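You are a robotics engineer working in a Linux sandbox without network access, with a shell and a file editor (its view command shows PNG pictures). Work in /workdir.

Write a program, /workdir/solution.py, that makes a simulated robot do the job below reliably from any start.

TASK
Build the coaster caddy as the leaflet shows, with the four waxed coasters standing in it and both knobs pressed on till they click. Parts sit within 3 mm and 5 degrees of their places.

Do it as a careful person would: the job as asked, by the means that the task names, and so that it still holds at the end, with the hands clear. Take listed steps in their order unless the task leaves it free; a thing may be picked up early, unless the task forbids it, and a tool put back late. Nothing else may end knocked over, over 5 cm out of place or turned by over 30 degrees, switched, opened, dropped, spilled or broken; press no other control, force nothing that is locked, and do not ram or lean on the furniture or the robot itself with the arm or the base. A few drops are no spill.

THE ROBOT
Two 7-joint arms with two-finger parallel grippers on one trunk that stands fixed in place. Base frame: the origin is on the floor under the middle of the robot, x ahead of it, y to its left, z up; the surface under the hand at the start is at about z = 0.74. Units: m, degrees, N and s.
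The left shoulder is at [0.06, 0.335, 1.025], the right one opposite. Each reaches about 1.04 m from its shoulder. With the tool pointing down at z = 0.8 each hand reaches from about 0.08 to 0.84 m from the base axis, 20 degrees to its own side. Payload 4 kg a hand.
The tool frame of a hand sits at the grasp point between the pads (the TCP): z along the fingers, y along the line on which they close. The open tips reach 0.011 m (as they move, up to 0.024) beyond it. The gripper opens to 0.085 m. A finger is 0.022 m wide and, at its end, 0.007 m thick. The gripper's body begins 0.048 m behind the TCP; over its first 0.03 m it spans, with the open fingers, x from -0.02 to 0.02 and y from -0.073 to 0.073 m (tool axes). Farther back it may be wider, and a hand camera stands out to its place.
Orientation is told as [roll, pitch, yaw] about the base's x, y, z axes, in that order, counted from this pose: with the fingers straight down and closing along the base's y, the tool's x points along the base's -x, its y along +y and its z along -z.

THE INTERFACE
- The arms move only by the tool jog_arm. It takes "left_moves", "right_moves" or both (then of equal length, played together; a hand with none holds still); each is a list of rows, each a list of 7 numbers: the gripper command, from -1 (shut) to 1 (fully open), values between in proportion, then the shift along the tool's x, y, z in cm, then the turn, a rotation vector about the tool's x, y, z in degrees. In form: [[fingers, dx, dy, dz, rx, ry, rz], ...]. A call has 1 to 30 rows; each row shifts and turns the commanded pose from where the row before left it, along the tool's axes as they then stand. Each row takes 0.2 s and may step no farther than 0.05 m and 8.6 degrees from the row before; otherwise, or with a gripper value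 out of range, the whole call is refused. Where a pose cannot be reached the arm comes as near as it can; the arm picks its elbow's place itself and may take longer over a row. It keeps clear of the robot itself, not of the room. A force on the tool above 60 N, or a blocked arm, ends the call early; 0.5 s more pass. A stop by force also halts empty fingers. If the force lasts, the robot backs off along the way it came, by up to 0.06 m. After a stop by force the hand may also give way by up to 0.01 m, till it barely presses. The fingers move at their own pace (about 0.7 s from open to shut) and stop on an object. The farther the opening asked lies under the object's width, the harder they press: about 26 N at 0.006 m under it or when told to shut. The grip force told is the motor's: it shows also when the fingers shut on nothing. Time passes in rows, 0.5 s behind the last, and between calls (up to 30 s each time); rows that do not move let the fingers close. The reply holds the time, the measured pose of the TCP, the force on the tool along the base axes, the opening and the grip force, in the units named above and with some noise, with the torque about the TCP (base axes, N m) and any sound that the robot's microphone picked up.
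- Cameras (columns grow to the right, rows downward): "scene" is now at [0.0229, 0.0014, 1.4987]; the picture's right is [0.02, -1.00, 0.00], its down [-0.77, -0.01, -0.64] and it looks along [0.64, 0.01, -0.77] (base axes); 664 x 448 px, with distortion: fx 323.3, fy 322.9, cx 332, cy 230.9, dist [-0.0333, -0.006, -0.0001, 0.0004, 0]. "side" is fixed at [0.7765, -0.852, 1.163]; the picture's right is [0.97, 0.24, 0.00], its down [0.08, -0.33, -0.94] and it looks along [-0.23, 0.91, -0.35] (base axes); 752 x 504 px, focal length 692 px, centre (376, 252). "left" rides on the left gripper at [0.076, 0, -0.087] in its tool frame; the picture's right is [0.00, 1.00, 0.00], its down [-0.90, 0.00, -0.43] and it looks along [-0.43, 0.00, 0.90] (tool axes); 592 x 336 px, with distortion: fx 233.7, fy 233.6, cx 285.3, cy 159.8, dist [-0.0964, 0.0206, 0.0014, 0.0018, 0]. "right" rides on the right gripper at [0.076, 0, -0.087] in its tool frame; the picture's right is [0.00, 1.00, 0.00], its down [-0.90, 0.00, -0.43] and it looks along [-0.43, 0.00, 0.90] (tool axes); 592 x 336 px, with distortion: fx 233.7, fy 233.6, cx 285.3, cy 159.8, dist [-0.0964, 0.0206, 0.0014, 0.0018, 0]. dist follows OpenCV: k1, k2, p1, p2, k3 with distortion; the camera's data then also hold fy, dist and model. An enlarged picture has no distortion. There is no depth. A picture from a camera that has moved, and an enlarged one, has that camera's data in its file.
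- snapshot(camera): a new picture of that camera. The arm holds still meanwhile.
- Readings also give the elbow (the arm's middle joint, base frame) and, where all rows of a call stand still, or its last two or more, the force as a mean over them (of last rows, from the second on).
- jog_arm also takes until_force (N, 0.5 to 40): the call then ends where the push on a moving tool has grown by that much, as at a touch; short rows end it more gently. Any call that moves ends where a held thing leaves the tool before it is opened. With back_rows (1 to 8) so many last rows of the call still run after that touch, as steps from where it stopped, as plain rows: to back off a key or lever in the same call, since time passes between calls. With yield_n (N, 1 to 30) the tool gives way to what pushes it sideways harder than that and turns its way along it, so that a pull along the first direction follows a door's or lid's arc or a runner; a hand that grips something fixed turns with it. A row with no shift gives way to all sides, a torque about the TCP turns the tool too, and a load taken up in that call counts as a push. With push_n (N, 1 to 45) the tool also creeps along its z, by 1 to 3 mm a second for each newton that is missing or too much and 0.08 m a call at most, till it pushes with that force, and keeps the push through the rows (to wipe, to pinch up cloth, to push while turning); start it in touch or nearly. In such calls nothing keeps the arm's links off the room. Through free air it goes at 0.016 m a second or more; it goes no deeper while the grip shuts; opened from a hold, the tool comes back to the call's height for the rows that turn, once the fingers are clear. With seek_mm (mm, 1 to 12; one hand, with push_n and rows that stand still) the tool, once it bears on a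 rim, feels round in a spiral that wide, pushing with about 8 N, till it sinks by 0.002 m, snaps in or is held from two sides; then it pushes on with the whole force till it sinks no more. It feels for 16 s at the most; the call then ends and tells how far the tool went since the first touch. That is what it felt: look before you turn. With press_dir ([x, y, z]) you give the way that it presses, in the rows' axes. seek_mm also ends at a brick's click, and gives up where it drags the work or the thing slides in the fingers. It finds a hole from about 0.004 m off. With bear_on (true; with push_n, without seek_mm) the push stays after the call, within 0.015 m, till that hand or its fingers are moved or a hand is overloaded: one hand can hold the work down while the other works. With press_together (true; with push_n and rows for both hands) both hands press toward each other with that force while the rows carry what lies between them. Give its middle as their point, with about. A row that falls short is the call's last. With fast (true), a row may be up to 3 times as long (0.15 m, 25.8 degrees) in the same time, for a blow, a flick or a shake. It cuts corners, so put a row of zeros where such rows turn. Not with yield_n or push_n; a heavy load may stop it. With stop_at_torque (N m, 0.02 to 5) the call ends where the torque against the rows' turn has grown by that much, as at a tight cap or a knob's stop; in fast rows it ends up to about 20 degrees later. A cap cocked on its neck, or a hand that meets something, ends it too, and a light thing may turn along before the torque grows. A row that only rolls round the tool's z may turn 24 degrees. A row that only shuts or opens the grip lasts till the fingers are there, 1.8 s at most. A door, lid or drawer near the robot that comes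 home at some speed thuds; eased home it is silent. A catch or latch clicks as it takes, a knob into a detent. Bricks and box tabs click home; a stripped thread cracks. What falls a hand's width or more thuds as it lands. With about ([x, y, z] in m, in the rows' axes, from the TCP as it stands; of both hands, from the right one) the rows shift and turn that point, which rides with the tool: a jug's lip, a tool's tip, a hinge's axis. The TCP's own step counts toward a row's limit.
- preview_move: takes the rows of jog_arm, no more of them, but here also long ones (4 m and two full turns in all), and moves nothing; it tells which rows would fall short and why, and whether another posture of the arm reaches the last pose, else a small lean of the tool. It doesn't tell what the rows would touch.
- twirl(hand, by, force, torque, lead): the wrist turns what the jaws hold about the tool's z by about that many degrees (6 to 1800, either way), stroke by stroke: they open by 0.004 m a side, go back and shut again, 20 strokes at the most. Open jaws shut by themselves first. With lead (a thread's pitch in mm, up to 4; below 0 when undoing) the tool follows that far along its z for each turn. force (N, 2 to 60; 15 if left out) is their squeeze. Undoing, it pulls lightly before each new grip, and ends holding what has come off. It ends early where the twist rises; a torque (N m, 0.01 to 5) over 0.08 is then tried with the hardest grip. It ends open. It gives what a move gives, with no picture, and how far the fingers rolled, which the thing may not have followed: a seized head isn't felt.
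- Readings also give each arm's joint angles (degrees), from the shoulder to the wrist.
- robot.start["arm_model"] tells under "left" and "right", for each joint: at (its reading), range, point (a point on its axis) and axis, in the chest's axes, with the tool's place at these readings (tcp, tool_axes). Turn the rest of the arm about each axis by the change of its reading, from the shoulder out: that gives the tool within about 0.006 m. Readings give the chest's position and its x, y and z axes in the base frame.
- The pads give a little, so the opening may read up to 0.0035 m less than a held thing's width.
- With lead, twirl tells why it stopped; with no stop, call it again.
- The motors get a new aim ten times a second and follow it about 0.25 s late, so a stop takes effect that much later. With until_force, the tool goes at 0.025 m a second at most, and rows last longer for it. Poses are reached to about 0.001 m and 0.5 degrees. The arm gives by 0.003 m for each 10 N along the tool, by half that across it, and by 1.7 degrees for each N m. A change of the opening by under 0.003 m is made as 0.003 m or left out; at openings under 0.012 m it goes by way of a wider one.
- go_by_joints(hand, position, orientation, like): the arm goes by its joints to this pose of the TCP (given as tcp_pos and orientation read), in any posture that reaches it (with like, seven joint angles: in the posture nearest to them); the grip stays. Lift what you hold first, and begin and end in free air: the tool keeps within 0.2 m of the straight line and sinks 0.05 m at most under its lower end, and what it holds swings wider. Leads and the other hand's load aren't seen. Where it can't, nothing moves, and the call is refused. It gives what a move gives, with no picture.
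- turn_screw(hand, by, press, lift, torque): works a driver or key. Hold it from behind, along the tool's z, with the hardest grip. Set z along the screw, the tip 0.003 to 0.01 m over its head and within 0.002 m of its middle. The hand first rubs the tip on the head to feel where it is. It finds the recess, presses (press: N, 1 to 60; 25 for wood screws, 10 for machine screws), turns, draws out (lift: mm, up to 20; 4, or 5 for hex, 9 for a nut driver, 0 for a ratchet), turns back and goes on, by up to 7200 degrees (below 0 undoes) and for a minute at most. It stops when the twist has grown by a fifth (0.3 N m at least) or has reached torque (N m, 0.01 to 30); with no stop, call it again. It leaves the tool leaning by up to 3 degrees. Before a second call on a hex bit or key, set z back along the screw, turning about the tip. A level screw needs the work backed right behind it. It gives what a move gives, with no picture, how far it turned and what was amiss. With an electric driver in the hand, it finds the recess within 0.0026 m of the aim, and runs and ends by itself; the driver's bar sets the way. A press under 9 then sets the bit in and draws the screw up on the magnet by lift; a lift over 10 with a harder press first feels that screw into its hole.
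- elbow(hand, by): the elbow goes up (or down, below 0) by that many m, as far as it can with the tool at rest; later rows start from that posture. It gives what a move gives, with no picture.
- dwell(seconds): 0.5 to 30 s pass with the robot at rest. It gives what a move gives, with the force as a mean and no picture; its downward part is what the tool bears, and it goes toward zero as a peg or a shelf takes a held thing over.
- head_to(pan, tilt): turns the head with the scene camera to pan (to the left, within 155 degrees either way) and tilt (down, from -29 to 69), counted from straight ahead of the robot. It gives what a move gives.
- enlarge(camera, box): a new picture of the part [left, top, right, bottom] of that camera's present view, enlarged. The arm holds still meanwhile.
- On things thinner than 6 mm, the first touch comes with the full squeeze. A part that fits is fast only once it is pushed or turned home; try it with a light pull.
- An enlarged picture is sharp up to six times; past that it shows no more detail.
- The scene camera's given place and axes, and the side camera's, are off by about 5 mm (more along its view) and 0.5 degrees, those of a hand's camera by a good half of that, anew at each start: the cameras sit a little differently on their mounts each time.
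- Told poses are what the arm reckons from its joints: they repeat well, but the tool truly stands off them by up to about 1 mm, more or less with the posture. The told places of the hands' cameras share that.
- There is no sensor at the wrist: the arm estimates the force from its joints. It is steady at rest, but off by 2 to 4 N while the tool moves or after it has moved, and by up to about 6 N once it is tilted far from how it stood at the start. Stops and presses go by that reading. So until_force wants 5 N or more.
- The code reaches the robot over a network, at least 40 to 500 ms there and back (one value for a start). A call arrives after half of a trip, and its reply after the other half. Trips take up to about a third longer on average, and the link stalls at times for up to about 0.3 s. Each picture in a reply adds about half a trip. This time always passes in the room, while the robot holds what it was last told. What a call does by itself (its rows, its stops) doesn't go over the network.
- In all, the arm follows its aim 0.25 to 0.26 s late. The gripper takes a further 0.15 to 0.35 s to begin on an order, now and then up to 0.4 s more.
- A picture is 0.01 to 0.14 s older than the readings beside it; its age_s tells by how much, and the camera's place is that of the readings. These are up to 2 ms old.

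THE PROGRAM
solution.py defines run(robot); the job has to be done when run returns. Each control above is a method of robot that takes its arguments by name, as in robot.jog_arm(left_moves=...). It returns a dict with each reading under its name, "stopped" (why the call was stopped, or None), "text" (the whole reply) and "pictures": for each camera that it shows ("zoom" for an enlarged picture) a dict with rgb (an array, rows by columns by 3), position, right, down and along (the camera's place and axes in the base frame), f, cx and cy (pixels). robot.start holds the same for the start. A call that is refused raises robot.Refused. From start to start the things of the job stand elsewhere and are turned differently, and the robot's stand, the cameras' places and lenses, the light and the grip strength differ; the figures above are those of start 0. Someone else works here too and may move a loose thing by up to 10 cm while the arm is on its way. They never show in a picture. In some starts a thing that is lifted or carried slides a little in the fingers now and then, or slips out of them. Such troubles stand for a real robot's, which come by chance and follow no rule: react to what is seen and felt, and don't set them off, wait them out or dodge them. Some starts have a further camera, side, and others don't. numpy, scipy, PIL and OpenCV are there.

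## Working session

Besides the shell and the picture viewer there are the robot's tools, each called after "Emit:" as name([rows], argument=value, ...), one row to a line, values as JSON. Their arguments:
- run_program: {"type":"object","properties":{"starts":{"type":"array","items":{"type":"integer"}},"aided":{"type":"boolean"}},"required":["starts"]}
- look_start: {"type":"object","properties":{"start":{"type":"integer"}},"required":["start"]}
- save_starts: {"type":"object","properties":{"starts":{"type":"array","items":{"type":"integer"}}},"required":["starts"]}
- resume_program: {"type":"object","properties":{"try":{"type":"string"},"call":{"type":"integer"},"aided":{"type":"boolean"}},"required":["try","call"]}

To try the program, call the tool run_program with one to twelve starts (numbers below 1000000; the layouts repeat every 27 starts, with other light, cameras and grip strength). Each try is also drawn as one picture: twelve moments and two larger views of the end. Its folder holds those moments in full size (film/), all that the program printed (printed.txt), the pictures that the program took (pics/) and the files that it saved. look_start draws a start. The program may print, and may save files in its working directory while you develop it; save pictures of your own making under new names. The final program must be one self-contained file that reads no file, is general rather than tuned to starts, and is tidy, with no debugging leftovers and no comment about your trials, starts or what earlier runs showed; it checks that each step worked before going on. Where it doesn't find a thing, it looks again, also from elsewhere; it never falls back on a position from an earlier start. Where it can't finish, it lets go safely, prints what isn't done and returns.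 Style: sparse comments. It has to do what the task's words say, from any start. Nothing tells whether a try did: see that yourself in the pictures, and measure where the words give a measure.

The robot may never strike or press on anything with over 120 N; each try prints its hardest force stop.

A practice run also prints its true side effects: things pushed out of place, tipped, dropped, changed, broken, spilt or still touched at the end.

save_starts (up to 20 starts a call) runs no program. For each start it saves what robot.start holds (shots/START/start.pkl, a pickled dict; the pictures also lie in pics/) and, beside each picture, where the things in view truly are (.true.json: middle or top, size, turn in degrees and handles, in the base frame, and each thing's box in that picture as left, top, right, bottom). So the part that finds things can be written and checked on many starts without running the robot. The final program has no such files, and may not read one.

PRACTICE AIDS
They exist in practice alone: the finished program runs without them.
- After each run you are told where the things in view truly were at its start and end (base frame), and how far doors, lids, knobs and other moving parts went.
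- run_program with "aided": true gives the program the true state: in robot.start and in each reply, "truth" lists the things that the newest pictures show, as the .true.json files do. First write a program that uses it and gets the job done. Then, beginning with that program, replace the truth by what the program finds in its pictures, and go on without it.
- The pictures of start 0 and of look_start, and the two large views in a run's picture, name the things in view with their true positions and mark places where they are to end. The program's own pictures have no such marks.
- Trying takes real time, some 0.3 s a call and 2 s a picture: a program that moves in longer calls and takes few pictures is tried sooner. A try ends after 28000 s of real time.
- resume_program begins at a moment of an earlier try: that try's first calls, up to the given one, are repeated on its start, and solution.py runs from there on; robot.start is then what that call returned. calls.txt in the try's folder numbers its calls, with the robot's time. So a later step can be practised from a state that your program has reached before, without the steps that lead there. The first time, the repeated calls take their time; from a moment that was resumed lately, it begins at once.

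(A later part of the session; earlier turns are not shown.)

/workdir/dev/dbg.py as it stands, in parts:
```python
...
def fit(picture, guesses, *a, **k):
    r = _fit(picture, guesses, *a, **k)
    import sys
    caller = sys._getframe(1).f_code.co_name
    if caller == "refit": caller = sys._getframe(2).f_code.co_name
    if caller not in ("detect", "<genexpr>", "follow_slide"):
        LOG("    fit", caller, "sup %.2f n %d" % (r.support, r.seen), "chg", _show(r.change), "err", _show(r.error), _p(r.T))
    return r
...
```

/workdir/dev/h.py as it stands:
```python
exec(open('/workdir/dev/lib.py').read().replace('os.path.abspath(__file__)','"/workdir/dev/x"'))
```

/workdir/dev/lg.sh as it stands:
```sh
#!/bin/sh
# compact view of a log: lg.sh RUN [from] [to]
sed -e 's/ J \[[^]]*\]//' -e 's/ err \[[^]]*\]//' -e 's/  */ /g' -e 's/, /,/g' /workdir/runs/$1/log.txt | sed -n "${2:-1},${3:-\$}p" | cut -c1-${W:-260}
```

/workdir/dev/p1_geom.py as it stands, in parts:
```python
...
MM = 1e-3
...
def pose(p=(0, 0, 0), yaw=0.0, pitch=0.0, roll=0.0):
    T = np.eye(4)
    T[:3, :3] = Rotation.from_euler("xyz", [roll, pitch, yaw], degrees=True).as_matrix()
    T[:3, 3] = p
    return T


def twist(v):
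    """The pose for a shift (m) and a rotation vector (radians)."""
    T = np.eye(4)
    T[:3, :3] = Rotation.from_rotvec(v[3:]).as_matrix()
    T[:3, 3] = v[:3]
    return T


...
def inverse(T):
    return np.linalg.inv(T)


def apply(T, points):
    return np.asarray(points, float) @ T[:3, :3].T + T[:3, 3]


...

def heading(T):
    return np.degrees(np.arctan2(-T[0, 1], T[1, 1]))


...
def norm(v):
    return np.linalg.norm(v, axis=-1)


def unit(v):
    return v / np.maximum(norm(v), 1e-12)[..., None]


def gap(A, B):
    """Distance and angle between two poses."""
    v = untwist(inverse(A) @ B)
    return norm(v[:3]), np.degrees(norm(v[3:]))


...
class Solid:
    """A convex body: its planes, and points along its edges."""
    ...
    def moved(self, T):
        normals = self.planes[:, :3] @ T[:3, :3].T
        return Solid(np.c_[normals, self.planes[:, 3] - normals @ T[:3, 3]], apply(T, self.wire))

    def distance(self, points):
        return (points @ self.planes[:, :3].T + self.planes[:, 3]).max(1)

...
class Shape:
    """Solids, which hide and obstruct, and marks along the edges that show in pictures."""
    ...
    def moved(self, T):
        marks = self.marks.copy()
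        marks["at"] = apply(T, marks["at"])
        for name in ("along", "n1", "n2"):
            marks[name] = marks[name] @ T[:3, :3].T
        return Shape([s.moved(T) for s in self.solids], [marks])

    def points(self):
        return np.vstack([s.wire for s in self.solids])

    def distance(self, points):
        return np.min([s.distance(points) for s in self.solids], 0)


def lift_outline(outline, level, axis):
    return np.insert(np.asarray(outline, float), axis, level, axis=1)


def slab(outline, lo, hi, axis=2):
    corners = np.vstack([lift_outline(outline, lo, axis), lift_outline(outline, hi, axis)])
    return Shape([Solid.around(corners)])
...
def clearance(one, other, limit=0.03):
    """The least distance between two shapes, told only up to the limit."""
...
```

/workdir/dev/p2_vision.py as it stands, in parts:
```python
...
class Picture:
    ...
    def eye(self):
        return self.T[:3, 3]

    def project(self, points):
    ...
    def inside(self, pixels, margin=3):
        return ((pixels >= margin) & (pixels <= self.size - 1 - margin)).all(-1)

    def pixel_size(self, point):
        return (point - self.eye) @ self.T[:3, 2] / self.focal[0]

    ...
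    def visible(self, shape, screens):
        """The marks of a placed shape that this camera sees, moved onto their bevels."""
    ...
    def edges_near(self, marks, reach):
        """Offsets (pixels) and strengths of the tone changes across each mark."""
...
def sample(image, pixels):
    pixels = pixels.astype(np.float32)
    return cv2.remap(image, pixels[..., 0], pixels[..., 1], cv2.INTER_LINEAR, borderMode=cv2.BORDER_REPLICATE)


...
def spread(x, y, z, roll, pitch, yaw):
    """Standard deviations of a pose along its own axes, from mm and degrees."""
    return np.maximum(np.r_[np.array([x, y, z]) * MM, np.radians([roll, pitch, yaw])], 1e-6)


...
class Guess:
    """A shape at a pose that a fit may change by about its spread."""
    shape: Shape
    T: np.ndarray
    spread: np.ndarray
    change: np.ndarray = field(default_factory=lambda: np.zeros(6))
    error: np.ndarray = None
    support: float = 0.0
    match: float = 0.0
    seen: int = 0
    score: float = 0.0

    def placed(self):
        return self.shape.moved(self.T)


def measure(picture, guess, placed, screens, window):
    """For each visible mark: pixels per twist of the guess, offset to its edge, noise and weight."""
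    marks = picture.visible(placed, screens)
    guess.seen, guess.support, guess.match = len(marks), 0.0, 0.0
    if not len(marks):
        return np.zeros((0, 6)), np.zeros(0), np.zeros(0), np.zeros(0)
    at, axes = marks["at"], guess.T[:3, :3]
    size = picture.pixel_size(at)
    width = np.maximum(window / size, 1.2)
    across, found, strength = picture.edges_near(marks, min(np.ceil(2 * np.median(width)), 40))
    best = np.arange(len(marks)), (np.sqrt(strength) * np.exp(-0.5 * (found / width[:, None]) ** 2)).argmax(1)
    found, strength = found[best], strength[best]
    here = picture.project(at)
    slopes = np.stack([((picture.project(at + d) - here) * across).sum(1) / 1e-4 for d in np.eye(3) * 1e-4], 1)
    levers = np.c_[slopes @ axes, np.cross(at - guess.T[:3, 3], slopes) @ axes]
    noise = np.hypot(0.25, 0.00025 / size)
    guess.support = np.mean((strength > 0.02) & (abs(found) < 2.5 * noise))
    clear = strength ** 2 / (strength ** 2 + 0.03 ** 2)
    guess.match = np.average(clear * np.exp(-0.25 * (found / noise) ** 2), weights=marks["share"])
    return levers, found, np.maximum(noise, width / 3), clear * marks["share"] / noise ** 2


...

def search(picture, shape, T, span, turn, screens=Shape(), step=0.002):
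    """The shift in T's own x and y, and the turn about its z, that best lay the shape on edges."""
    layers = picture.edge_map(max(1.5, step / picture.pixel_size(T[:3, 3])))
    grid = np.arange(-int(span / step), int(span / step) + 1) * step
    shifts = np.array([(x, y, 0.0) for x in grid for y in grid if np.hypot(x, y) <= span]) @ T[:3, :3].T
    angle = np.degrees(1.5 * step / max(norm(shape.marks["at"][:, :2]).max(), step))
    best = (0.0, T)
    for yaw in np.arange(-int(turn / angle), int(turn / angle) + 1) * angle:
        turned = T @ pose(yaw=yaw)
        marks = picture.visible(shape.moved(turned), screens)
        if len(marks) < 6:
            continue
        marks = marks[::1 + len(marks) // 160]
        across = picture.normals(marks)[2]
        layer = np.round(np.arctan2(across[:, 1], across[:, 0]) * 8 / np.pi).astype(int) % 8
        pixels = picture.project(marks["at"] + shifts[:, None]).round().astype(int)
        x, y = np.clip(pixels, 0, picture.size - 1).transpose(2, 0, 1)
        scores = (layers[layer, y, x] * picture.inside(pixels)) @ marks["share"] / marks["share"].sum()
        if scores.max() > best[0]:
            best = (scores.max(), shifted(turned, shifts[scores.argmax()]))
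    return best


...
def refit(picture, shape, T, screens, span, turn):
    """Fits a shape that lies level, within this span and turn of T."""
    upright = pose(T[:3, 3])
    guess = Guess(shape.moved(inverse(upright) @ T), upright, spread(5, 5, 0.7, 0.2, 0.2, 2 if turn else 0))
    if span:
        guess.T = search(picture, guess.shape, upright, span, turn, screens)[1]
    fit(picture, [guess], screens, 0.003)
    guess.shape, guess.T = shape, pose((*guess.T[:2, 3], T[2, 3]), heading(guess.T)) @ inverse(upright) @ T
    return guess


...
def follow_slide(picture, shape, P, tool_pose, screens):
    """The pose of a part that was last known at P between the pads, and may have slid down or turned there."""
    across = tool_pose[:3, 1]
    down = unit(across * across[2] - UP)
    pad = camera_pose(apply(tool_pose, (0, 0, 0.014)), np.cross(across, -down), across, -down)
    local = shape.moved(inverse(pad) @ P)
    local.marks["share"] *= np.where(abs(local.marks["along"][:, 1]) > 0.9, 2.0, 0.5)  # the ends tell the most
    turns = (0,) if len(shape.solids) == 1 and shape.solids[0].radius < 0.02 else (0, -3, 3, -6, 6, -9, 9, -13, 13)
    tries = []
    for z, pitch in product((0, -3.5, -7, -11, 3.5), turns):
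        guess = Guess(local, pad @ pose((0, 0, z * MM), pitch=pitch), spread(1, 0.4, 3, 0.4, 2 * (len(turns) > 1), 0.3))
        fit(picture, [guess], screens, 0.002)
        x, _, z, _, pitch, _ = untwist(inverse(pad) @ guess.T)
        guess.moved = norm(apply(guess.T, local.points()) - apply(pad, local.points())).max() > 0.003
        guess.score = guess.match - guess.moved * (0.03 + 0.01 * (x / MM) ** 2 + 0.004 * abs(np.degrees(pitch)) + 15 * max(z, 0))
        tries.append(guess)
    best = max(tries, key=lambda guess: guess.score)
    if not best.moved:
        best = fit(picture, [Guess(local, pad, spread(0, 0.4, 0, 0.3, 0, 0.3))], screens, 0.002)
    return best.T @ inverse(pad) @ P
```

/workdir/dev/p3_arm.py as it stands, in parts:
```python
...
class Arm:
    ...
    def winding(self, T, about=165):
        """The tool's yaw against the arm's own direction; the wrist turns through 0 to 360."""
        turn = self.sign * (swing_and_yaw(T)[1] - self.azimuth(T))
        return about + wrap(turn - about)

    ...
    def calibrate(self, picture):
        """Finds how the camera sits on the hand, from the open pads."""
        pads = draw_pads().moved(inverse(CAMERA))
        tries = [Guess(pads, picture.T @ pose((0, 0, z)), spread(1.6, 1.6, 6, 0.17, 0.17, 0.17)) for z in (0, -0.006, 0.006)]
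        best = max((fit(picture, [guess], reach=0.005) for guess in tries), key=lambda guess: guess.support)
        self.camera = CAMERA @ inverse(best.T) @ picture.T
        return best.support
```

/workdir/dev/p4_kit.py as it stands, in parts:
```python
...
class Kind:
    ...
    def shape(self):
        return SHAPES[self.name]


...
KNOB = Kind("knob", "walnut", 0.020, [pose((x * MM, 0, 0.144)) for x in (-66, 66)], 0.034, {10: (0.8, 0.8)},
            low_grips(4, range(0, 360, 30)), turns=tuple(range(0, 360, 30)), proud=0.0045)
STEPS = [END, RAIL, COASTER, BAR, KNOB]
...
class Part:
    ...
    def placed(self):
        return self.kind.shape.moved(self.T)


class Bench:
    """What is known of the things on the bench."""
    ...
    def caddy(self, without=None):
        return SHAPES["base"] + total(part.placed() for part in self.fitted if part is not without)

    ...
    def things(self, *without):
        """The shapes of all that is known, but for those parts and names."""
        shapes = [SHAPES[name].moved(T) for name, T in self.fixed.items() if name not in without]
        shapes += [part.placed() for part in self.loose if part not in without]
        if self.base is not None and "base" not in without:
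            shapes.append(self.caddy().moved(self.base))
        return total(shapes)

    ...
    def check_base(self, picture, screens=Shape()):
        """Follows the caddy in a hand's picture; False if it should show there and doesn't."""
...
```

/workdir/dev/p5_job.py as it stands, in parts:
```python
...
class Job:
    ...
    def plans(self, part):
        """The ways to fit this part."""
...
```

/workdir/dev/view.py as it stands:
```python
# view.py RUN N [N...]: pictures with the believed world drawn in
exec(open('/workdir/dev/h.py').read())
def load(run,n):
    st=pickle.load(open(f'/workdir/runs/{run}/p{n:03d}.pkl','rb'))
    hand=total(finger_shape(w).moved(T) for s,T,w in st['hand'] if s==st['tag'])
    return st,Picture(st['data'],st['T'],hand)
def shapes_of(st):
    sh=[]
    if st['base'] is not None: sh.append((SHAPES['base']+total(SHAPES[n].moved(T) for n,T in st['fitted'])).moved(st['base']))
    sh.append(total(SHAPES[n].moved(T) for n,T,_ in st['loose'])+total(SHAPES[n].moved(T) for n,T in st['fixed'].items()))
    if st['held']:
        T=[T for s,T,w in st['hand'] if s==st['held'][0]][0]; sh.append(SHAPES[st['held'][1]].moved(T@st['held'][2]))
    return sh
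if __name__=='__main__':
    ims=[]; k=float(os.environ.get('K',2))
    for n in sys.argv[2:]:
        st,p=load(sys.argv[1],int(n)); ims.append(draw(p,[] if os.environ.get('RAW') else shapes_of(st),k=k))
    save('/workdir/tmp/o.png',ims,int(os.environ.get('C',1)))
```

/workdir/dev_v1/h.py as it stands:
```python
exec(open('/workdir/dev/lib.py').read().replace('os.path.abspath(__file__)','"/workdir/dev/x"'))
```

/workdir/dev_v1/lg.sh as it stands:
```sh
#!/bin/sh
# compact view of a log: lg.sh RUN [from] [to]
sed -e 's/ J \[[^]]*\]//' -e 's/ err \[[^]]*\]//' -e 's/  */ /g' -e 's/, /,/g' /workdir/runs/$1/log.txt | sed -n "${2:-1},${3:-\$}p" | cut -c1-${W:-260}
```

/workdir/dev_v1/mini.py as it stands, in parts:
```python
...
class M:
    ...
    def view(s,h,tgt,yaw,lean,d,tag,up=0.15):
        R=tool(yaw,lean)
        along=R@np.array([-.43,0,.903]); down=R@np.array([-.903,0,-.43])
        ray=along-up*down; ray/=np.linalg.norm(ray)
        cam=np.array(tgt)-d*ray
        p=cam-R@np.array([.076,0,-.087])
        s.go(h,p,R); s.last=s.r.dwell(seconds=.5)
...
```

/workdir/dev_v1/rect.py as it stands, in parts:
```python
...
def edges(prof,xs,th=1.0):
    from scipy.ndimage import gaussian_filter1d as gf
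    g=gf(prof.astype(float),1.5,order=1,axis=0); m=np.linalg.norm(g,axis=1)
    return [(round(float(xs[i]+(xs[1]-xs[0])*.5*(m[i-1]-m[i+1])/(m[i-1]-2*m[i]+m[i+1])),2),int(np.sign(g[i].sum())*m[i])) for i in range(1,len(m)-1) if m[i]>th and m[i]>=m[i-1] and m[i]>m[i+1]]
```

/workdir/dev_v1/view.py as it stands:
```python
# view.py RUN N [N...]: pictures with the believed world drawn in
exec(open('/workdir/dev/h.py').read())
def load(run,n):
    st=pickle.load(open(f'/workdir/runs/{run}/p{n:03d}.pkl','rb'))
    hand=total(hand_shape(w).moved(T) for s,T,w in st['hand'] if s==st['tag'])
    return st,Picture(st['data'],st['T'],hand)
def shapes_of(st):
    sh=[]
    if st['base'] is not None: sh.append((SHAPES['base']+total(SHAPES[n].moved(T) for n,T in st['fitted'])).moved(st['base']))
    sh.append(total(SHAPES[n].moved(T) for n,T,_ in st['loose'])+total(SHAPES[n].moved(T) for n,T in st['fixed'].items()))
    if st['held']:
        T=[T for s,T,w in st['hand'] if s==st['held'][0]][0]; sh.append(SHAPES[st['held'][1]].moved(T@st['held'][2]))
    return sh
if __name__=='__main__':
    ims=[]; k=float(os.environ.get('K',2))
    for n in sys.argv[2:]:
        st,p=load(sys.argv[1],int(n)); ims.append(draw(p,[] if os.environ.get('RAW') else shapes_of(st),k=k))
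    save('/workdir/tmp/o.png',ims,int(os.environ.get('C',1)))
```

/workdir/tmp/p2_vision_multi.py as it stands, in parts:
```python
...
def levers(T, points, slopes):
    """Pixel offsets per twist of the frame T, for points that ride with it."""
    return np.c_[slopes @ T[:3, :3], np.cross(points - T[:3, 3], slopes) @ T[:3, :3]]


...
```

View /workdir/tmp/o.png

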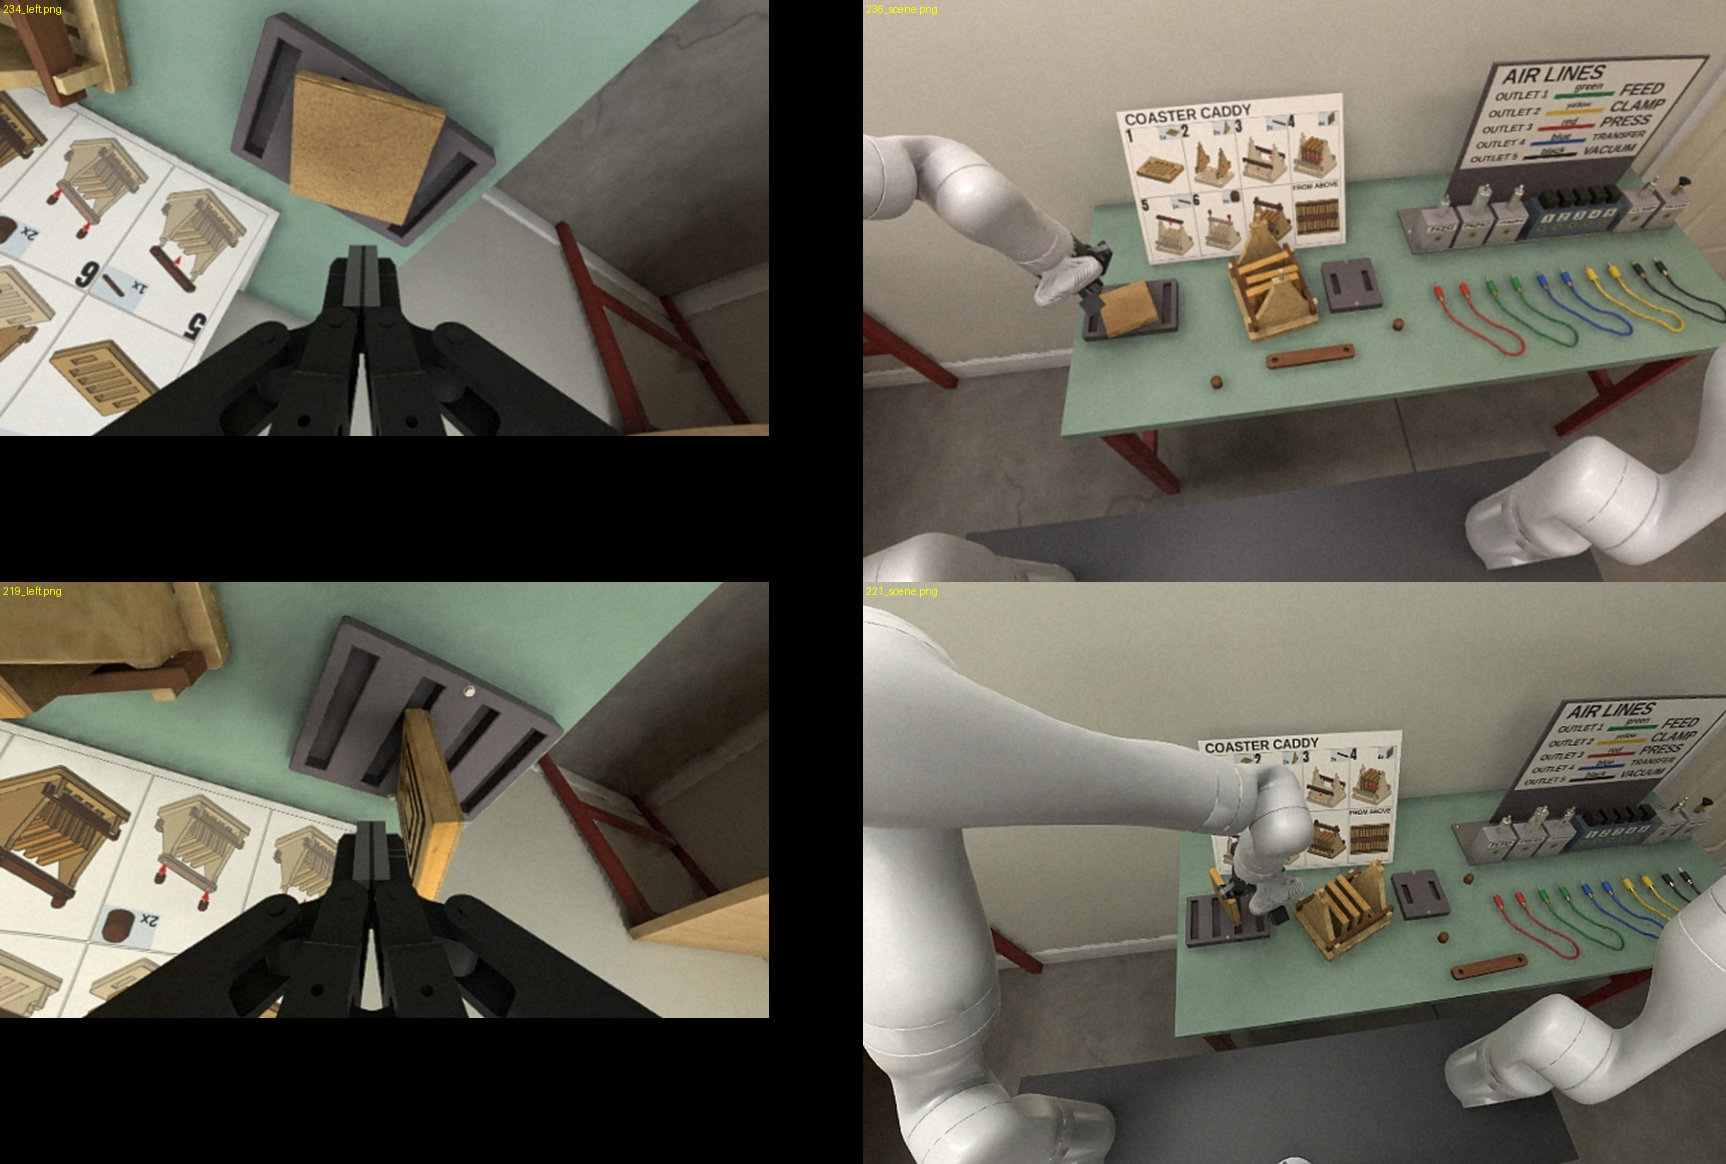

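```bash
cd /workdir && cat dev/lib.py | head -60; cat > tmp/conf.py <<'E'
import sys,re,glob
exec(open('/workdir/dev/view.py').read().split("if __name__")[0])
K={k.name:k for k in STEPS}
MID={"end piece": 0.071, "rail": 0.011, "coaster": 0.0475, "handle bar": 0.006, "knob": 0.011}
rows=[]
for run in sorted(glob.glob('/workdir/runs/'+sys.argv[1]+'*')):
    run=run.split('/')[-1]
    L=open(f'/workdir/runs/{run}/log.txt').read().split('\n')
    n=None
    for l in L:
        m=re.search(r'#(\d+) snapshot',l)
        if m: n=int(m.group(1))
        if 'fit confirm' in l:
            st,p=load(run,n)
            b=Bench(); b.base=st['base']; b.fixed=st['fixed']; b.rough=st['rough']
            b.loose=[Part(K[a],T,r) for a,T,r in st['loose']]; b.fitted=[Part(K[a],T) for a,T in st['fitted']]
            part=b.fitted[-1]
            b.check_base(p)
            others=b.things('base')
            rest=fit(p,[Guess(b.caddy(part),b.base,spread(1,1,2,0.3,0.3,0.3))],others+part.placed().moved(b.base),0.002)
            S=rest.T@part.T
            best=None
            for z,pitch in ((0,0),(7,8),(7,-8),(5,0)) if part.kind is not KNOB else ((0,0),(3,0)):
                g=Guess(part.kind.shape,S@pose((0,0,z*MM),pitch=pitch*(0.095/np.ptp(part.kind.shape.points()[:,0]) if part.kind is not KNOB else 0)),spread(1,0.7,3,0.7,2,0.5))
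                fit(p,[g],others+b.caddy(part).moved(rest.T),0.003)
                g.score=g.match-0.03*(z>0)
                if z==0: g0=g
                if best is None or g.score>best.score: best=g
            c=np.array([0,0,MID[part.kind.name]])
            d=apply(inverse(S)@best.T,c)-c
            ts=[t for t in st['truth'] or [] if part.kind.name in t['name']]
            t=min(ts,key=lambda t:norm(t['centre']-apply(S,c))) if ts else None
            print(run[4:],n,part.kind.name[:4],'m0 %.2f m %.2f s %.2f n %d'%(g0.match,best.match,best.support,best.seen),np.round(d*1000,1),'ang %.1f'%gap(S,best.T)[1],'true dz',t and round((t['centre'][2]-apply(b.base@part.T,c)[2])*1000))
E
python3 tmp/conf.py 022 > tmp/conf.txt; for k in end rail coas hand knob; do grep " $k" tmp/conf.txt | awk '{print}' | sort -k7 -n | head -7; echo; done; awk '$NF>1 || $NF<-1' tmp/conf.txt
```

```text
import os,sys,pickle,json,time,glob
_d=os.path.dirname(os.path.abspath(__file__))
for _f in sorted(glob.glob(_d+'/p[0-9]_*.py')): exec(compile(open(_f).read(),_f,'exec'))
np.set_printoptions(precision=2,suppress=True,linewidth=200)
def draw(pic,shapes,screens=None,k=2,cols=((0,255,255),(255,0,255),(255,255,0))):
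    im=cv2.resize(np.ascontiguousarray(pic.data['rgb']),None,fx=k,fy=k,interpolation=cv2.INTER_CUBIC)
    for i,s in enumerate(shapes):
        m=pic.visible(s,total(shapes[:i]+shapes[i+1:])+(screens or Shape()))
        if len(m):
            for u in pic.project(m['at']): cv2.circle(im,tuple(int(round(v*16)) for v in (u+.5)*k-.5),14,cols[i%len(cols)],-1,cv2.LINE_AA,4)
    return im
def save(name,ims,cols=2):
    h=max(i.shape[0] for i in ims); w=max(i.shape[1] for i in ims)
    W=np.zeros((h*((len(ims)+cols-1)//cols),w*cols,3),np.uint8)
    for n,i in enumerate(ims): W[(n//cols)*h:(n//cols)*h+i.shape[0],(n%cols)*w:(n%cols)*w+i.shape[1]]=i
    cv2.imwrite(name,W[...,::-1])
def tcp(r,h):
    ro,pi,ya=r[h+'_orientation']; return pose(r[h+'_tcp_pos'],ya,pi,ro)@DOWN
def show(v): return np.r_[v[:3]*1000,np.degrees(v[3:])]
def truth_of(s):
    out=[]
    for f in sorted(glob.glob(f'/workdir/shots/{s}/pics/*.true.json')):
        for t in json.load(open(f))['things']:
            if not any(u['name']==t['name'] and u['centre']==t['centre'] for u in out): out.append(t)
    return out
def wire(im,pic,shape,k,col=(255,0,255)):
    for s in shape.solids:
        for u in pic.project(s.wire):
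            if abs(u).max()<5000: cv2.circle(im,tuple(int(round(v)) for v in (u+.5)*k-.5),1,col,-1)
    return im
start60 24 end  m0 0.51 m 0.56 s 0.80 n 104 [-1.4  0.9  5.5] ang 0.5 true dz 0
start58 25 end  m0 0.58 m 0.58 s 0.81 n 104 [ 0.1 -0.9  1.4] ang 0.6 true dz 0
start60 44 end  m0 0.58 m 0.58 s 0.80 n 102 [0.5 0.2 3.4] ang 0.7 true dz 0
start66 25 end  m0 0.61 m 0.61 s 0.86 n 104 [ 1.1 -0.6 -0.9] ang 0.7 true dz 0
start55 24 end  m0 0.63 m 0.63 s 0.81 n 104 [ 1.1 -0.4  1.7] ang 0.4 true dz 0
start58 44 end  m0 0.63 m 0.63 s 0.87 n 104 [0.1 0.2 1.4] ang 0.7 true dz 0
start63 44 end  m0 0.64 m 0.64 s 0.83 n 101 [0.  0.2 0.5] ang 0.5 true dz 0

start55 100 rail m0 0.73 m 0.73 s 0.94 n 90 [ 0.3 -0.1 -0.1] ang 0.7 true dz 0
start60 92 rail m0 0.74 m 0.74 s 0.93 n 88 [-0.2 -0.4 -0.6] ang 0.8 true dz 0
start58 107 rail m0 0.76 m 0.76 s 0.95 n 88 [ 0.3  0.1 -0.3] ang 0.1 true dz 0
start58 68 rail m0 0.74 m 0.77 s 0.87 n 90 [-0.3 -0.5  0.8] ang 1.8 true dz 0
start60 68 rail m0 0.77 m 0.77 s 0.91 n 88 [-0.2  0.3 -0.9] ang 0.4 true dz 0
start65 98 rail m0 0.77 m 0.77 s 0.97 n 88 [-0.2 -0.3 -0.7] ang 0.2 true dz 0
start66 72 rail m0 0.78 m 0.78 s 0.91 n 88 [ 0.2 -0.5 -0.5] ang 0.4 true dz 0

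start58 215 coas m0 0.27 m 0.36 s 0.50 n 76 [-7.6  0.3  9.7] ang 8.7 true dz 22
start58 167 coas m0 0.29 m 0.39 s 0.55 n 76 [-7.   0.5  8.9] ang 8.2 true dz 0
start55 189 coas m0 0.67 m 0.67 s 0.88 n 77 [-0.6  0.6  0.9] ang 0.6 true dz 0
start58 132 coas m0 0.67 m 0.67 s 0.94 n 77 [-0.3 -0.1  0.1] ang 0.4 true dz 0
start62 121 coas m0 0.69 m 0.69 s 0.84 n 77 [ 0.2 -0.   0.7] ang 0.1 true dz 0
start62 144 coas m0 0.71 m 0.71 s 0.90 n 78 [ 0.2 -0.1  1.6] ang 0.1 true dz 0
start57 160 coas m0 0.74 m 0.74 s 0.93 n 76 [-0.7 -0.  -0.2] ang 0.3 true dz 0

start65 221 hand m0 0.65 m 0.65 s 0.91 n 102 [-1.3 -0.   0.3] ang 0.9 true dz 0
start58 263 hand m0 0.73 m 0.73 s 0.93 n 102 [ 0.3 -0.6 -0.6] ang 1.5 true dz 0
start60 207 hand m0 0.76 m 0.76 s 0.95 n 101 [ 0.5  0.  -0.3] ang 0.5 true dz 0
start61 207 hand m0 0.76 m 0.76 s 0.96 n 105 [ 0.4  0.6 -1.7] ang 1.6 true dz 0
start55 209 hand m0 0.79 m 0.79 s 1.00 n 102 [ 0.7 -0.3 -0.1] ang 0.7 true dz 0
start66 203 hand m0 0.72 m 0.79 s 0.98 n 101 [-0.3 -0.5  1.3] ang 0.7 true dz 0
start67 224 hand m0 0.80 m 0.80 s 0.97 n 100 [ 0.5 -0.8 -0.8] ang 0.2 true dz 0

start58 292 knob m0 0.38 m 0.38 s 0.50 n 14 [-0.1  0.1 -2.4] ang 0.1 true dz 0
start60 229 knob m0 0.37 m 0.50 s 0.67 n 18 [ 0.3  0.5 -0.7] ang 0.3 true dz 0
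start67 246 knob m0 0.59 m 0.59 s 0.81 n 16 [-0.1  0.3 -0.6] ang 0.8 true dz 0
start58 319 knob m0 0.66 m 0.66 s 0.88 n 16 [ 0.3 -0.2  0.1] ang 0.6 true dz 0
start60 254 knob m0 0.67 m 0.67 s 0.96 n 26 [ 1.1 -0.1  0. ] ang 0.3 true dz 0
start59 224 knob m0 0.71 m 0.71 s 0.83 n 18 [ 0.1 -0.  -0.1] ang 0.2 true dz 0
start61 259 knob m0 0.71 m 0.71 s 0.83 n 24 [0.5 0.  0.9] ang 0.3 true dz 0

start57 140 coas m0 0.46 m 0.80 s 0.97 n 76 [-6.3  0.   9.9] ang 7.5 true dz 7
start57 183 coas m0 0.56 m 0.80 s 0.91 n 76 [-6.5 -0.1  9.8] ang 7.2 true dz 7
start58 215 coas m0 0.27 m 0.36 s 0.50 n 76 [-7.6  0.3  9.7] ang 8.7 true dz 22
start60 119 coas m0 0.68 m 0.81 s 0.96 n 76 [-6.1 -0.1  9.8] ang 7.5 true dz 7
start61 143 coas m0 0.48 m 0.74 s 0.96 n 76 [-6.   0.1  9.8] ang 7.2 true dz 7
start67 179 coas m0 0.68 m 0.79 s 0.96 n 76 [-6.2  0.   9.4] ang 7.4 true dz 7
```

```bash
cd /workdir && W=330 dev/lg.sh 022_start55 | grep -v "true \|FINAL" | tail -14; cat dev/plan_test.py; python3 - <<'E'
import json,glob
print(sorted({t['name'] for f in glob.glob('/workdir/shots/0/pics/*.true.json') for t in json.load(open(f))['things']}))
E
```

```text
 382 #204 t466 r 18 {'until_force': 7} [0.4795,-0.0773,0.918] [0.1,0.0,-83.2] F [-1.2,0.4,5.4] w 0.026 
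 382 at [ 0.42 -0.36] h -0.0
 383 #205 t468 r 2 [0.4794,-0.0773,0.9181] [0.1,0.0,-83.3] F [0.0,0.8,2.1] w 0.038 
 384 #206 t471 r 9 [0.4792,-0.0778,0.986] [0.1,0.0,-83.3] F [0.3,2.8,0.4] w 0.038 
 385 #207 t472 r 2 [0.4793,-0.0778,0.9864] [0.1,0.0,-83.3] F [-0.8,1.9,1.3] w 0.05 
 386 #209 snapshot right
 386 fit check_base sup 0.80 n 751 chg [ 0.05 0.19 -1.47 0.06 -0.04 -0.05] (479.3 -77.5 758.5 | [ 0.1 -0. -0. ])
 386 fit confirm sup 1.00 n 97 chg [ 0.22 -0.04 -1.56 0.11 -0.6 -0.01] (479.3 -77.2 890.4 | [ 0.1 -0.6 96.6])
 386 STATE at call 209
 388 TROUBLE the knob can't be reached
 390 #210 snapshot left
 390 #211 snapshot right
 391 #212 snapshot scene
 391 end
exec(open('/workdir/dev/h.py').read())
LOG=lambda *a: None
class Rb:
    Refused=KeyError
    def preview_move(s,**k): return {'text':''}
def world(n):
    tr=truth_of(n); r=Rb(); r.start=pickle.load(open(f'/workdir/shots/{n}/start.pkl','rb'))
    job=Job(r); b=job.bench
    g=lambda nm:[t for t in tr if t['name']==nm]
    base=g('caddy base'); co=g('waxed coaster'); en=g('caddy end piece')
    if not base or len(co)<4 or len(en)<2: return None
    c=np.mean([t['centre'] for t in co],0); e=np.mean([t['centre'] for t in en],0)
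    yaw=np.degrees(np.arctan2(*(e-c)[1::-1]))
    b.base=pose((*base[0]['centre'][:2],.76),base[0]['yaw'])
    for name,p in (('rack',c),('stand',e)):
        b.fixed[name]=pose((*p[:2],.76),yaw+90); k,sl=HOLDERS[name]; b.loose+=[Part(k,b.fixed[name]@S,False) for S in sl]
    row=pose((*e[:2],TABLE),yaw)
    b.row=row; b.rough=set()
    lf=g('coaster caddy leaflet')
    u=apply(inverse(row),lf[0]['centre']) if lf else (-.225,.2)
    b.fixed['leaflet']=row@pose((u[0],u[1]-0.0965,0))
    zones = [(165, 500, -220, 50, 16), (160, 500, 50, 200, 130), (190, 500, 160, 200, 420), (-600, 500, 320, 360, 600)]
    b.keep_off = total(slab(rectangle(*zone[:4]), 0, zone[4]) for zone in zones).moved(row)
    for nm,k in (('caddy rail',RAIL),('caddy handle bar',BAR),('caddy knob',KNOB)):
        b.loose+=[Part(k,pose((*t['centre'][:2],TABLE),0 if k is KNOB else t['yaw'])) for t in g(nm)]
    for a in job.arms: a.T=a.aim=a.rest; a.joints=[0]*6+[180-a.winding(a.rest)]
    return job
if __name__=='__main__':
  for n in map(int,sys.argv[1:]):
    job=world(n)
    if not job: print(n,'no truth'); continue
    b=job.bench; out=[]; t=time.time()
    for kind in STEPS:
        while b.free_seats(kind):
            if not any(p.kind is kind for p in b.loose): out.append(kind.name[0]+'?'); break
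            try: plan=job.choose(kind)
            except Trouble as e: out.append('**'+kind.name+'**'); b.fitted+=[Part(kind,S) for S in b.free_seats(kind)]; b.loose=[p for p in b.loose if p.kind is not kind]; break
            take=plan.take(); ar=b.things(plan.part)+b.keep_off; put=job.goal(plan)@plan.grip.T
            way,roomy,toll=job.carry_way(plan.arm,plan.part,inverse(plan.grip.T),take,raised(put,kind.hover),False); G=inverse(plan.grip.T)
            body=hand_shape(kind.width)+kind.shape.moved(G); cl=min(clearance(body.moved(T),ar,0.02) for T in paced(way[5:],0.005)[::2]) if os.environ.get('CL') else 0
            hi=max((T@G)[2,3] for T in way)-TABLE
            rk=gap(plan.grip.rock,np.eye(4))[1]
            out.append('%s%s%.1f[%d%s %d/%d h%d n%d/%d c%d]'%(kind.name[0].upper(),plan.arm.side[0],plan.cost,round(-np.degrees(np.arcsin(plan.grip.T[2,0]))),'r%d'%round(rk) if rk>1 else '',job.room(take,kind.width+.016,ar)*1000,job.room(put,kind.width+.004,ar)*1000,hi*1000,roomy,len(way),cl*1000))
            b.loose.remove(plan.part); plan.part.T=plan.seat; b.fitted.append(plan.part)
    print(n,' '.join(out),'%.0fs'%(time.time()-t),flush=True)
['caddy base', 'caddy end piece', 'caddy handle bar', 'caddy knob', 'caddy rail', 'waxed coaster']
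```

```bash
cd /workdir && cat >> dev/lib.py <<'E'
class _Rb:
    Refused=KeyError
    def preview_move(s,**k): return {'text':''}
def restored(run,n,layout=0):
    r=_Rb(); r.start=pickle.load(open(f'/workdir/shots/{layout}/start.pkl','rb'))
    job=Job(r); b=job.bench; st=pickle.load(open(f'/workdir/runs/{run}/s{n:03d}.pkl','rb')); K={k.name:k for k in STEPS}
    b.base, b.fixed, b.rough, b.keep_off = st["base"], st["fixed"], st["rough"], Shape([Solid(*q) for q in st["keep_off"]])
    b.row = st["row"]
    b.loose = [Part(K[n], T, r) for n, T, r in st["loose"]]; b.fitted = [Part(K[n], T) for n, T in st["fitted"]]
    for a, v in zip(job.arms, st["arms"]):
        a.camera, a.aim, a.command = v; a.T=a.aim; a.joints=[0]*6+[180-a.winding(a.T)]
    return job
E
cat > tmp/t1.py <<'E'
exec(open('/workdir/dev/h.py').read())
job=restored('022_start55',209)
b=job.bench
for p in b.loose:
    print(p.kind.name,p.T[:3,3],p.rough,apply(inverse(b.row),p.T[:3,3]),len(job.plans(p)), clearance(p.placed(),b.keep_off))
E
python3 tmp/t1.py; grep -n "knob" runs/022_start55/log.txt | head -5 | cut -c1-600; K=1.5 python3 dev/view.py 022_start55 5
```

```text
knob [ 0.5  -0.4   0.74] False [0.15 0.02 0.  ] 0 0.0002609906559155606
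375: 388 TROUBLE the knob can't be reached
377: 390 FINAL left [('caddy base', [0.479, -0.078, 0.75], 97.0, 0), ('waxed coaster', [0.484, -0.116, 0.793], 7.0, 90), ('waxed coaster', [0.48, -0.091, 0.793], 7.0, 90), ('waxed coaster', [0.478, -0.065, 0.793], 7.0, 90), ('waxed coaster', [0.474, -0.039, 0.793], 7.0, 90), ('caddy end piece', [0.472, -0.012, 0.831], -83.0, 0), ('caddy rail', [0.425, -0.084, 0.787], -83.0, 0), ('caddy end piece', [0.487, -0.143, 0.831], -83.0, 0), ('caddy rail', [0.534, -0.071, 0.787], 97.0, 0), ('caddy handle bar', [0.48, -0.077, 0.898], 97.0, 0), ('caddy knob', [0.499, -0.403, 0.751], 93.0, 0), ('caddy knob
379: 390 FINAL right [('caddy base', [0.479, -0.078, 0.75], 97.0, 0), ('waxed coaster', [0.484, -0.116, 0.793], 7.0, 90), ('waxed coaster', [0.48, -0.091, 0.793], 7.0, 90), ('waxed coaster', [0.478, -0.065, 0.793], 7.0, 90), ('waxed coaster', [0.474, -0.039, 0.793], 7.0, 90), ('caddy end piece', [0.472, -0.012, 0.831], -83.0, 0), ('caddy rail', [0.425, -0.084, 0.787], -83.0, 0), ('caddy end piece', [0.487, -0.143, 0.831], -83.0, 0), ('caddy rail', [0.534, -0.071, 0.787], 97.0, 0), ('caddy handle bar', [0.48, -0.077, 0.898], 97.0, 0), ('caddy knob', [0.499, -0.403, 0.751], 93.0, 0), ('caddy kno
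381: 391 FINAL scene [('caddy base', [0.479, -0.078, 0.75], 97.0, 0), ('waxed coaster', [0.484, -0.116, 0.793], 7.0, 90), ('waxed coaster', [0.48, -0.091, 0.793], 7.0, 90), ('waxed coaster', [0.478, -0.065, 0.793], 7.0, 90), ('waxed coaster', [0.474, -0.039, 0.793], 7.0, 90), ('caddy end piece', [0.472, -0.012, 0.831], -83.0, 0), ('caddy rail', [0.425, -0.084, 0.787], -83.0, 0), ('caddy end piece', [0.487, -0.143, 0.831], -83.0, 0), ('caddy rail', [0.534, -0.071, 0.787], 97.0, 0), ('caddy handle bar', [0.48, -0.077, 0.898], 97.0, 0), ('caddy knob', [0.499, -0.403, 0.751], 93.0, 0), ('caddy kno
```

View /workdir/tmp/o.png

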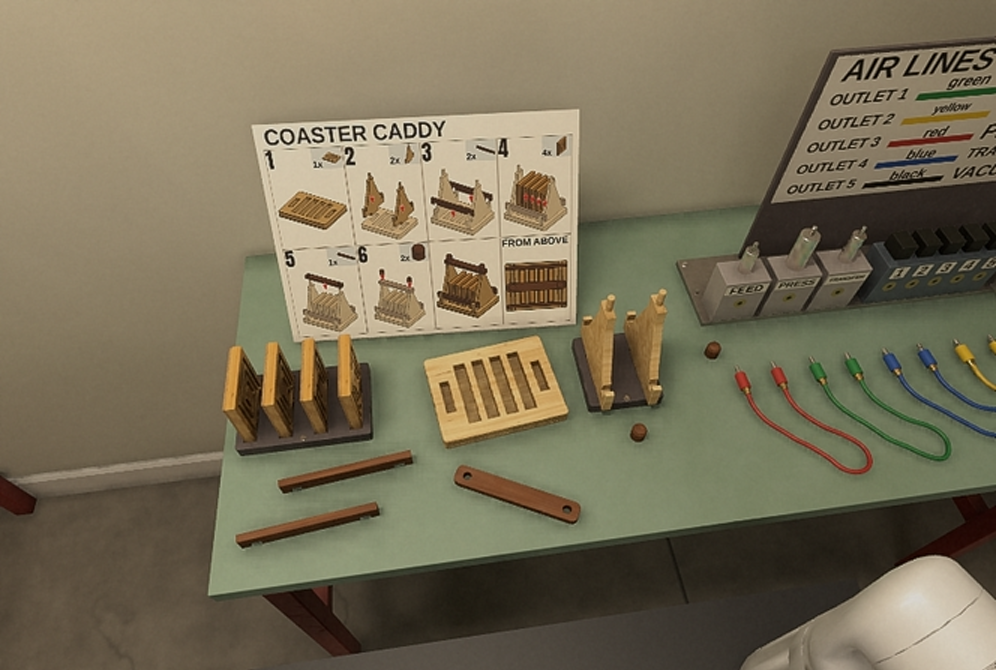

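```bash
cd /workdir && rm -rf dev_v2 && cp -r dev dev_v2
python3 - <<'E'
import re
p='/workdir/dev/p2_vision.py'; s=open(p).read()
a=s.index('def measure('); b=s.index('def search(')
s=s[:a]+'''def measure(picture, T, placed, screens, window):
    """For each visible mark: pixels per twist of T, then its edge's offset and strength, noise, window and share."""
    marks = picture.visible(placed, screens)
    if not len(marks):
        return np.zeros((0, 11))
    at, axes = marks["at"], T[:3, :3]
    size = picture.pixel_size(at)
    width = np.maximum(window / size, 1.2)
    across, found, strength = picture.edges_near(marks, min(np.ceil(2 * np.median(width)), 40))
    best = np.arange(len(marks)), (np.sqrt(strength) * np.exp(-0.5 * (found / width[:, None]) ** 2)).argmax(1)
    here = picture.project(at)
    slopes = np.stack([((picture.project(at + d) - here) * across).sum(1) / 1e-4 for d in np.eye(3) * 1e-4], 1)
    return np.c_[slopes @ axes, np.cross(at - T[:3, 3], slopes) @ axes, found[best], strength[best],
                 np.hypot(0.25, 0.00025 / size), width, marks["share"]]


def fit(pictures, guess, screens=Shape(), reach=0.004):
    """Moves the guess till its edges lie on the pictures' edges."""
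    prior = guess.spread ** -2.0
    for window in [reach * 0.55 ** k for k in range(9) if reach * 0.55 ** k > 0.001] + [0.001, 0.0008]:
        placed = guess.placed()
        table = np.vstack([measure(picture, guess.T, placed, screens, window) for picture in pictures])
        levers, (found, strength, noise, width, share) = table[:, :6], table[:, 6:].T
        clear = strength ** 2 / (strength ** 2 + 0.03 ** 2)
        move = np.zeros(6)
        for soft in (3.0, 2.0, 1.5, 1.5):
            miss = (found - levers @ move) / (soft * np.maximum(noise, width / 3))
            weight = clear * share / noise ** 2 / (1 + miss ** 2) ** 2
            move = np.linalg.solve(levers.T @ (levers * weight[:, None]) + np.diag(prior),
                                   levers.T @ (weight * found) - prior * guess.change)
        guess.T, guess.change = guess.T @ twist(move), guess.change + move
    guess.seen = len(table)
    if guess.seen:
        guess.support = np.mean((strength > 0.02) & (abs(found) < 2.5 * noise))
        guess.match = np.average(clear * np.exp(-0.25 * (found / noise) ** 2), weights=share)
    return guess


'''+s[b:]
s=s.replace("    error: np.ndarray = None\n","")
s=s.replace("fit(picture, [guess], screens, 0.003)","fit([picture], guess, screens, 0.003)")
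s=s.replace("        fit(picture, [guess], screens, 0.002)\n","        fit([picture], guess, screens, 0.002)\n")
s=s.replace("fit(picture, [Guess(local, pad, spread(0, 0.4, 0, 0.3, 0, 0.3))], screens, 0.002)","fit([picture], Guess(local, pad, spread(0, 0.4, 0, 0.3, 0, 0.3)), screens, 0.002)")
s=s.replace('''        guess.moved = norm(apply(guess.T, local.points()) - apply(pad, local.points())).max() > 0.003
        guess.score = guess.match - guess.moved * (0.03 + 0.01 * (x / MM) ** 2 + 0.004 * abs(np.degrees(pitch)) + 15 * max(z, 0))
        tries.append(guess)
    best = max(tries, key=lambda guess: guess.score)
    if not best.moved:
''','''        moved = local.apart(guess.T, pad) > 0.003
        doubt = 0.03 + 0.01 * (x / MM) ** 2 + 0.004 * abs(np.degrees(pitch)) + 15 * max(z, 0)
        tries.append((guess.match - moved * doubt, moved, guess))
    _, moved, best = max(tries, key=lambda tried: tried[0])
    if not moved:
''')
open(p,'w').write(s)

p='/workdir/dev/p1_geom.py'; s=open(p).read()
s=s.replace('''        return np.min([s.distance(points) for s in self.solids], 0)
''','''        return np.min([s.distance(points) for s in self.solids], 0)

    def middle(self):
        return (self.points().min(0) + self.points().max(0)) / 2

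    def apart(self, A, B):
        """The farthest that one of its points moves between two poses."""
        return norm(apply(A, self.points()) - apply(B, self.points())).max()
''')
s=s.replace('''def heading(T):''','''def turning(a, b):
    """The least turn that takes one direction to another."""
    axis = np.cross(a, b)
    return twist(np.r_[0, 0, 0, unit(axis) * np.arctan2(norm(axis), np.dot(a, b))])


def heading(T):''')
open(p,'w').write(s)
p='/workdir/dev/p3_arm.py'; s=open(p).read()
s=s.replace("fit(picture, [guess], reach=0.005)","fit([picture], guess, reach=0.005)")
open(p,'w').write(s)
E
python3 - <<'E'
exec(open('/workdir/dev/h.py').read())
# bench outline in the row frame, from the overview pictures of batch 022
for run in sorted(glob.glob('/workdir/runs/022*')):
    st=pickle.load(open(run+'/p005.pkl','rb')); s5=pickle.load(open(run+'/s005.pkl','rb')); p=Picture(st['data'],st['T']); row=s5['row']
    us=np.arange(-0.65,0.3,0.004); vs=np.arange(-0.4,0.4,0.004)
    def green(P):
        px=p.project(apply(row,P)); t=sample(p.tones,px[None])[0]; return (t[:,1]<-0.15)&p.inside(px)
    ru=apply(inverse(row),s5['fixed']['rack'][:3,3])[0]
    left=[us[green(np.c_[us,0*us+v,0*us])].min() for v in (-0.18,-0.1)]
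    front=[vs[green(np.c_[0*vs+u,vs,0*vs])].min() for u in (-0.3,0.0)]
    print(run[-7:],'rack u %.0f'%(ru*1000),'left-rack',np.round((np.array(left)-ru)*1000),'front',np.round(np.array(front)*1000),'base',np.round(apply(inverse(row),s5['base'][:3,3])[:2]*1000))
E
```

```text
Traceback (most recent call last):
  File "<stdin>", line 9, in <module>
ValueError: zero-size array to reduction operation minimum which has no identity
```

```bash
cd /workdir && python3 - <<'E'
exec(open('/workdir/dev/h.py').read())
for run in sorted(glob.glob('/workdir/runs/022*')):
    st=pickle.load(open(run+'/p005.pkl','rb')); s5=pickle.load(open(run+'/s005.pkl','rb')); p=Picture(st['data'],st['T']); row=s5['row']
    us=np.arange(-0.65,0.3,0.004); vs=np.arange(-0.4,0.4,0.004)
    px=p.project(apply(row,[(u,v,0) for u in np.arange(-.3,.1,.01) for v in np.arange(-.2,-.08,.01)])); ref=np.median(sample(p.tones,px[None])[0],0)
    def green(P):
        px=p.project(apply(row,P)); t=sample(p.tones,px[None])[0]; return (abs(t[:,1]-ref[1])<0.15)&p.inside(px)
    ru=apply(inverse(row),s5['fixed']['rack'][:3,3])[0]
    left=[us[green(np.c_[us,0*us+v,0*us])].min() for v in (-0.18,-0.1)]
    front=[vs[green(np.c_[0*vs+u,vs,0*vs])].min() for u in (-0.3,0.0)]
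    print(run[-7:],'rack u %.0f'%(ru*1000),'left-rack',np.round((np.array(left)-ru)*1000),'front',np.round(np.array(front)*1000),'base',np.round(apply(inverse(row),s5['base'][:3,3])[:2]*1000))
E
```

```text
start55 rack u -434 left-rack [-108. -108.] front [-240. -240.] base [-175.   -7.]
start57 rack u -437 left-rack [-105. -105.] front [-244. -240.] base [-164.   -8.]
start58 rack u -430 left-rack [-108. -108.] front [-240. -240.] base [-164.   -4.]
start59 rack u -429 left-rack [-105. -109.] front [-236. -232.] base [-176.   -5.]
start60 rack u -436 left-rack [-106. -106.] front [-244. -240.] base [-232.  -26.]
start61 rack u -429 left-rack [-105. -105.] front [-236. -236.] base [-209.  -23.]Traceback (most recent call last):
  File "<stdin>", line 3, in <module>
FileNotFoundError: [Errno 2] No such file or directory: '/workdir/runs/022_start62/p005.pkl'
```

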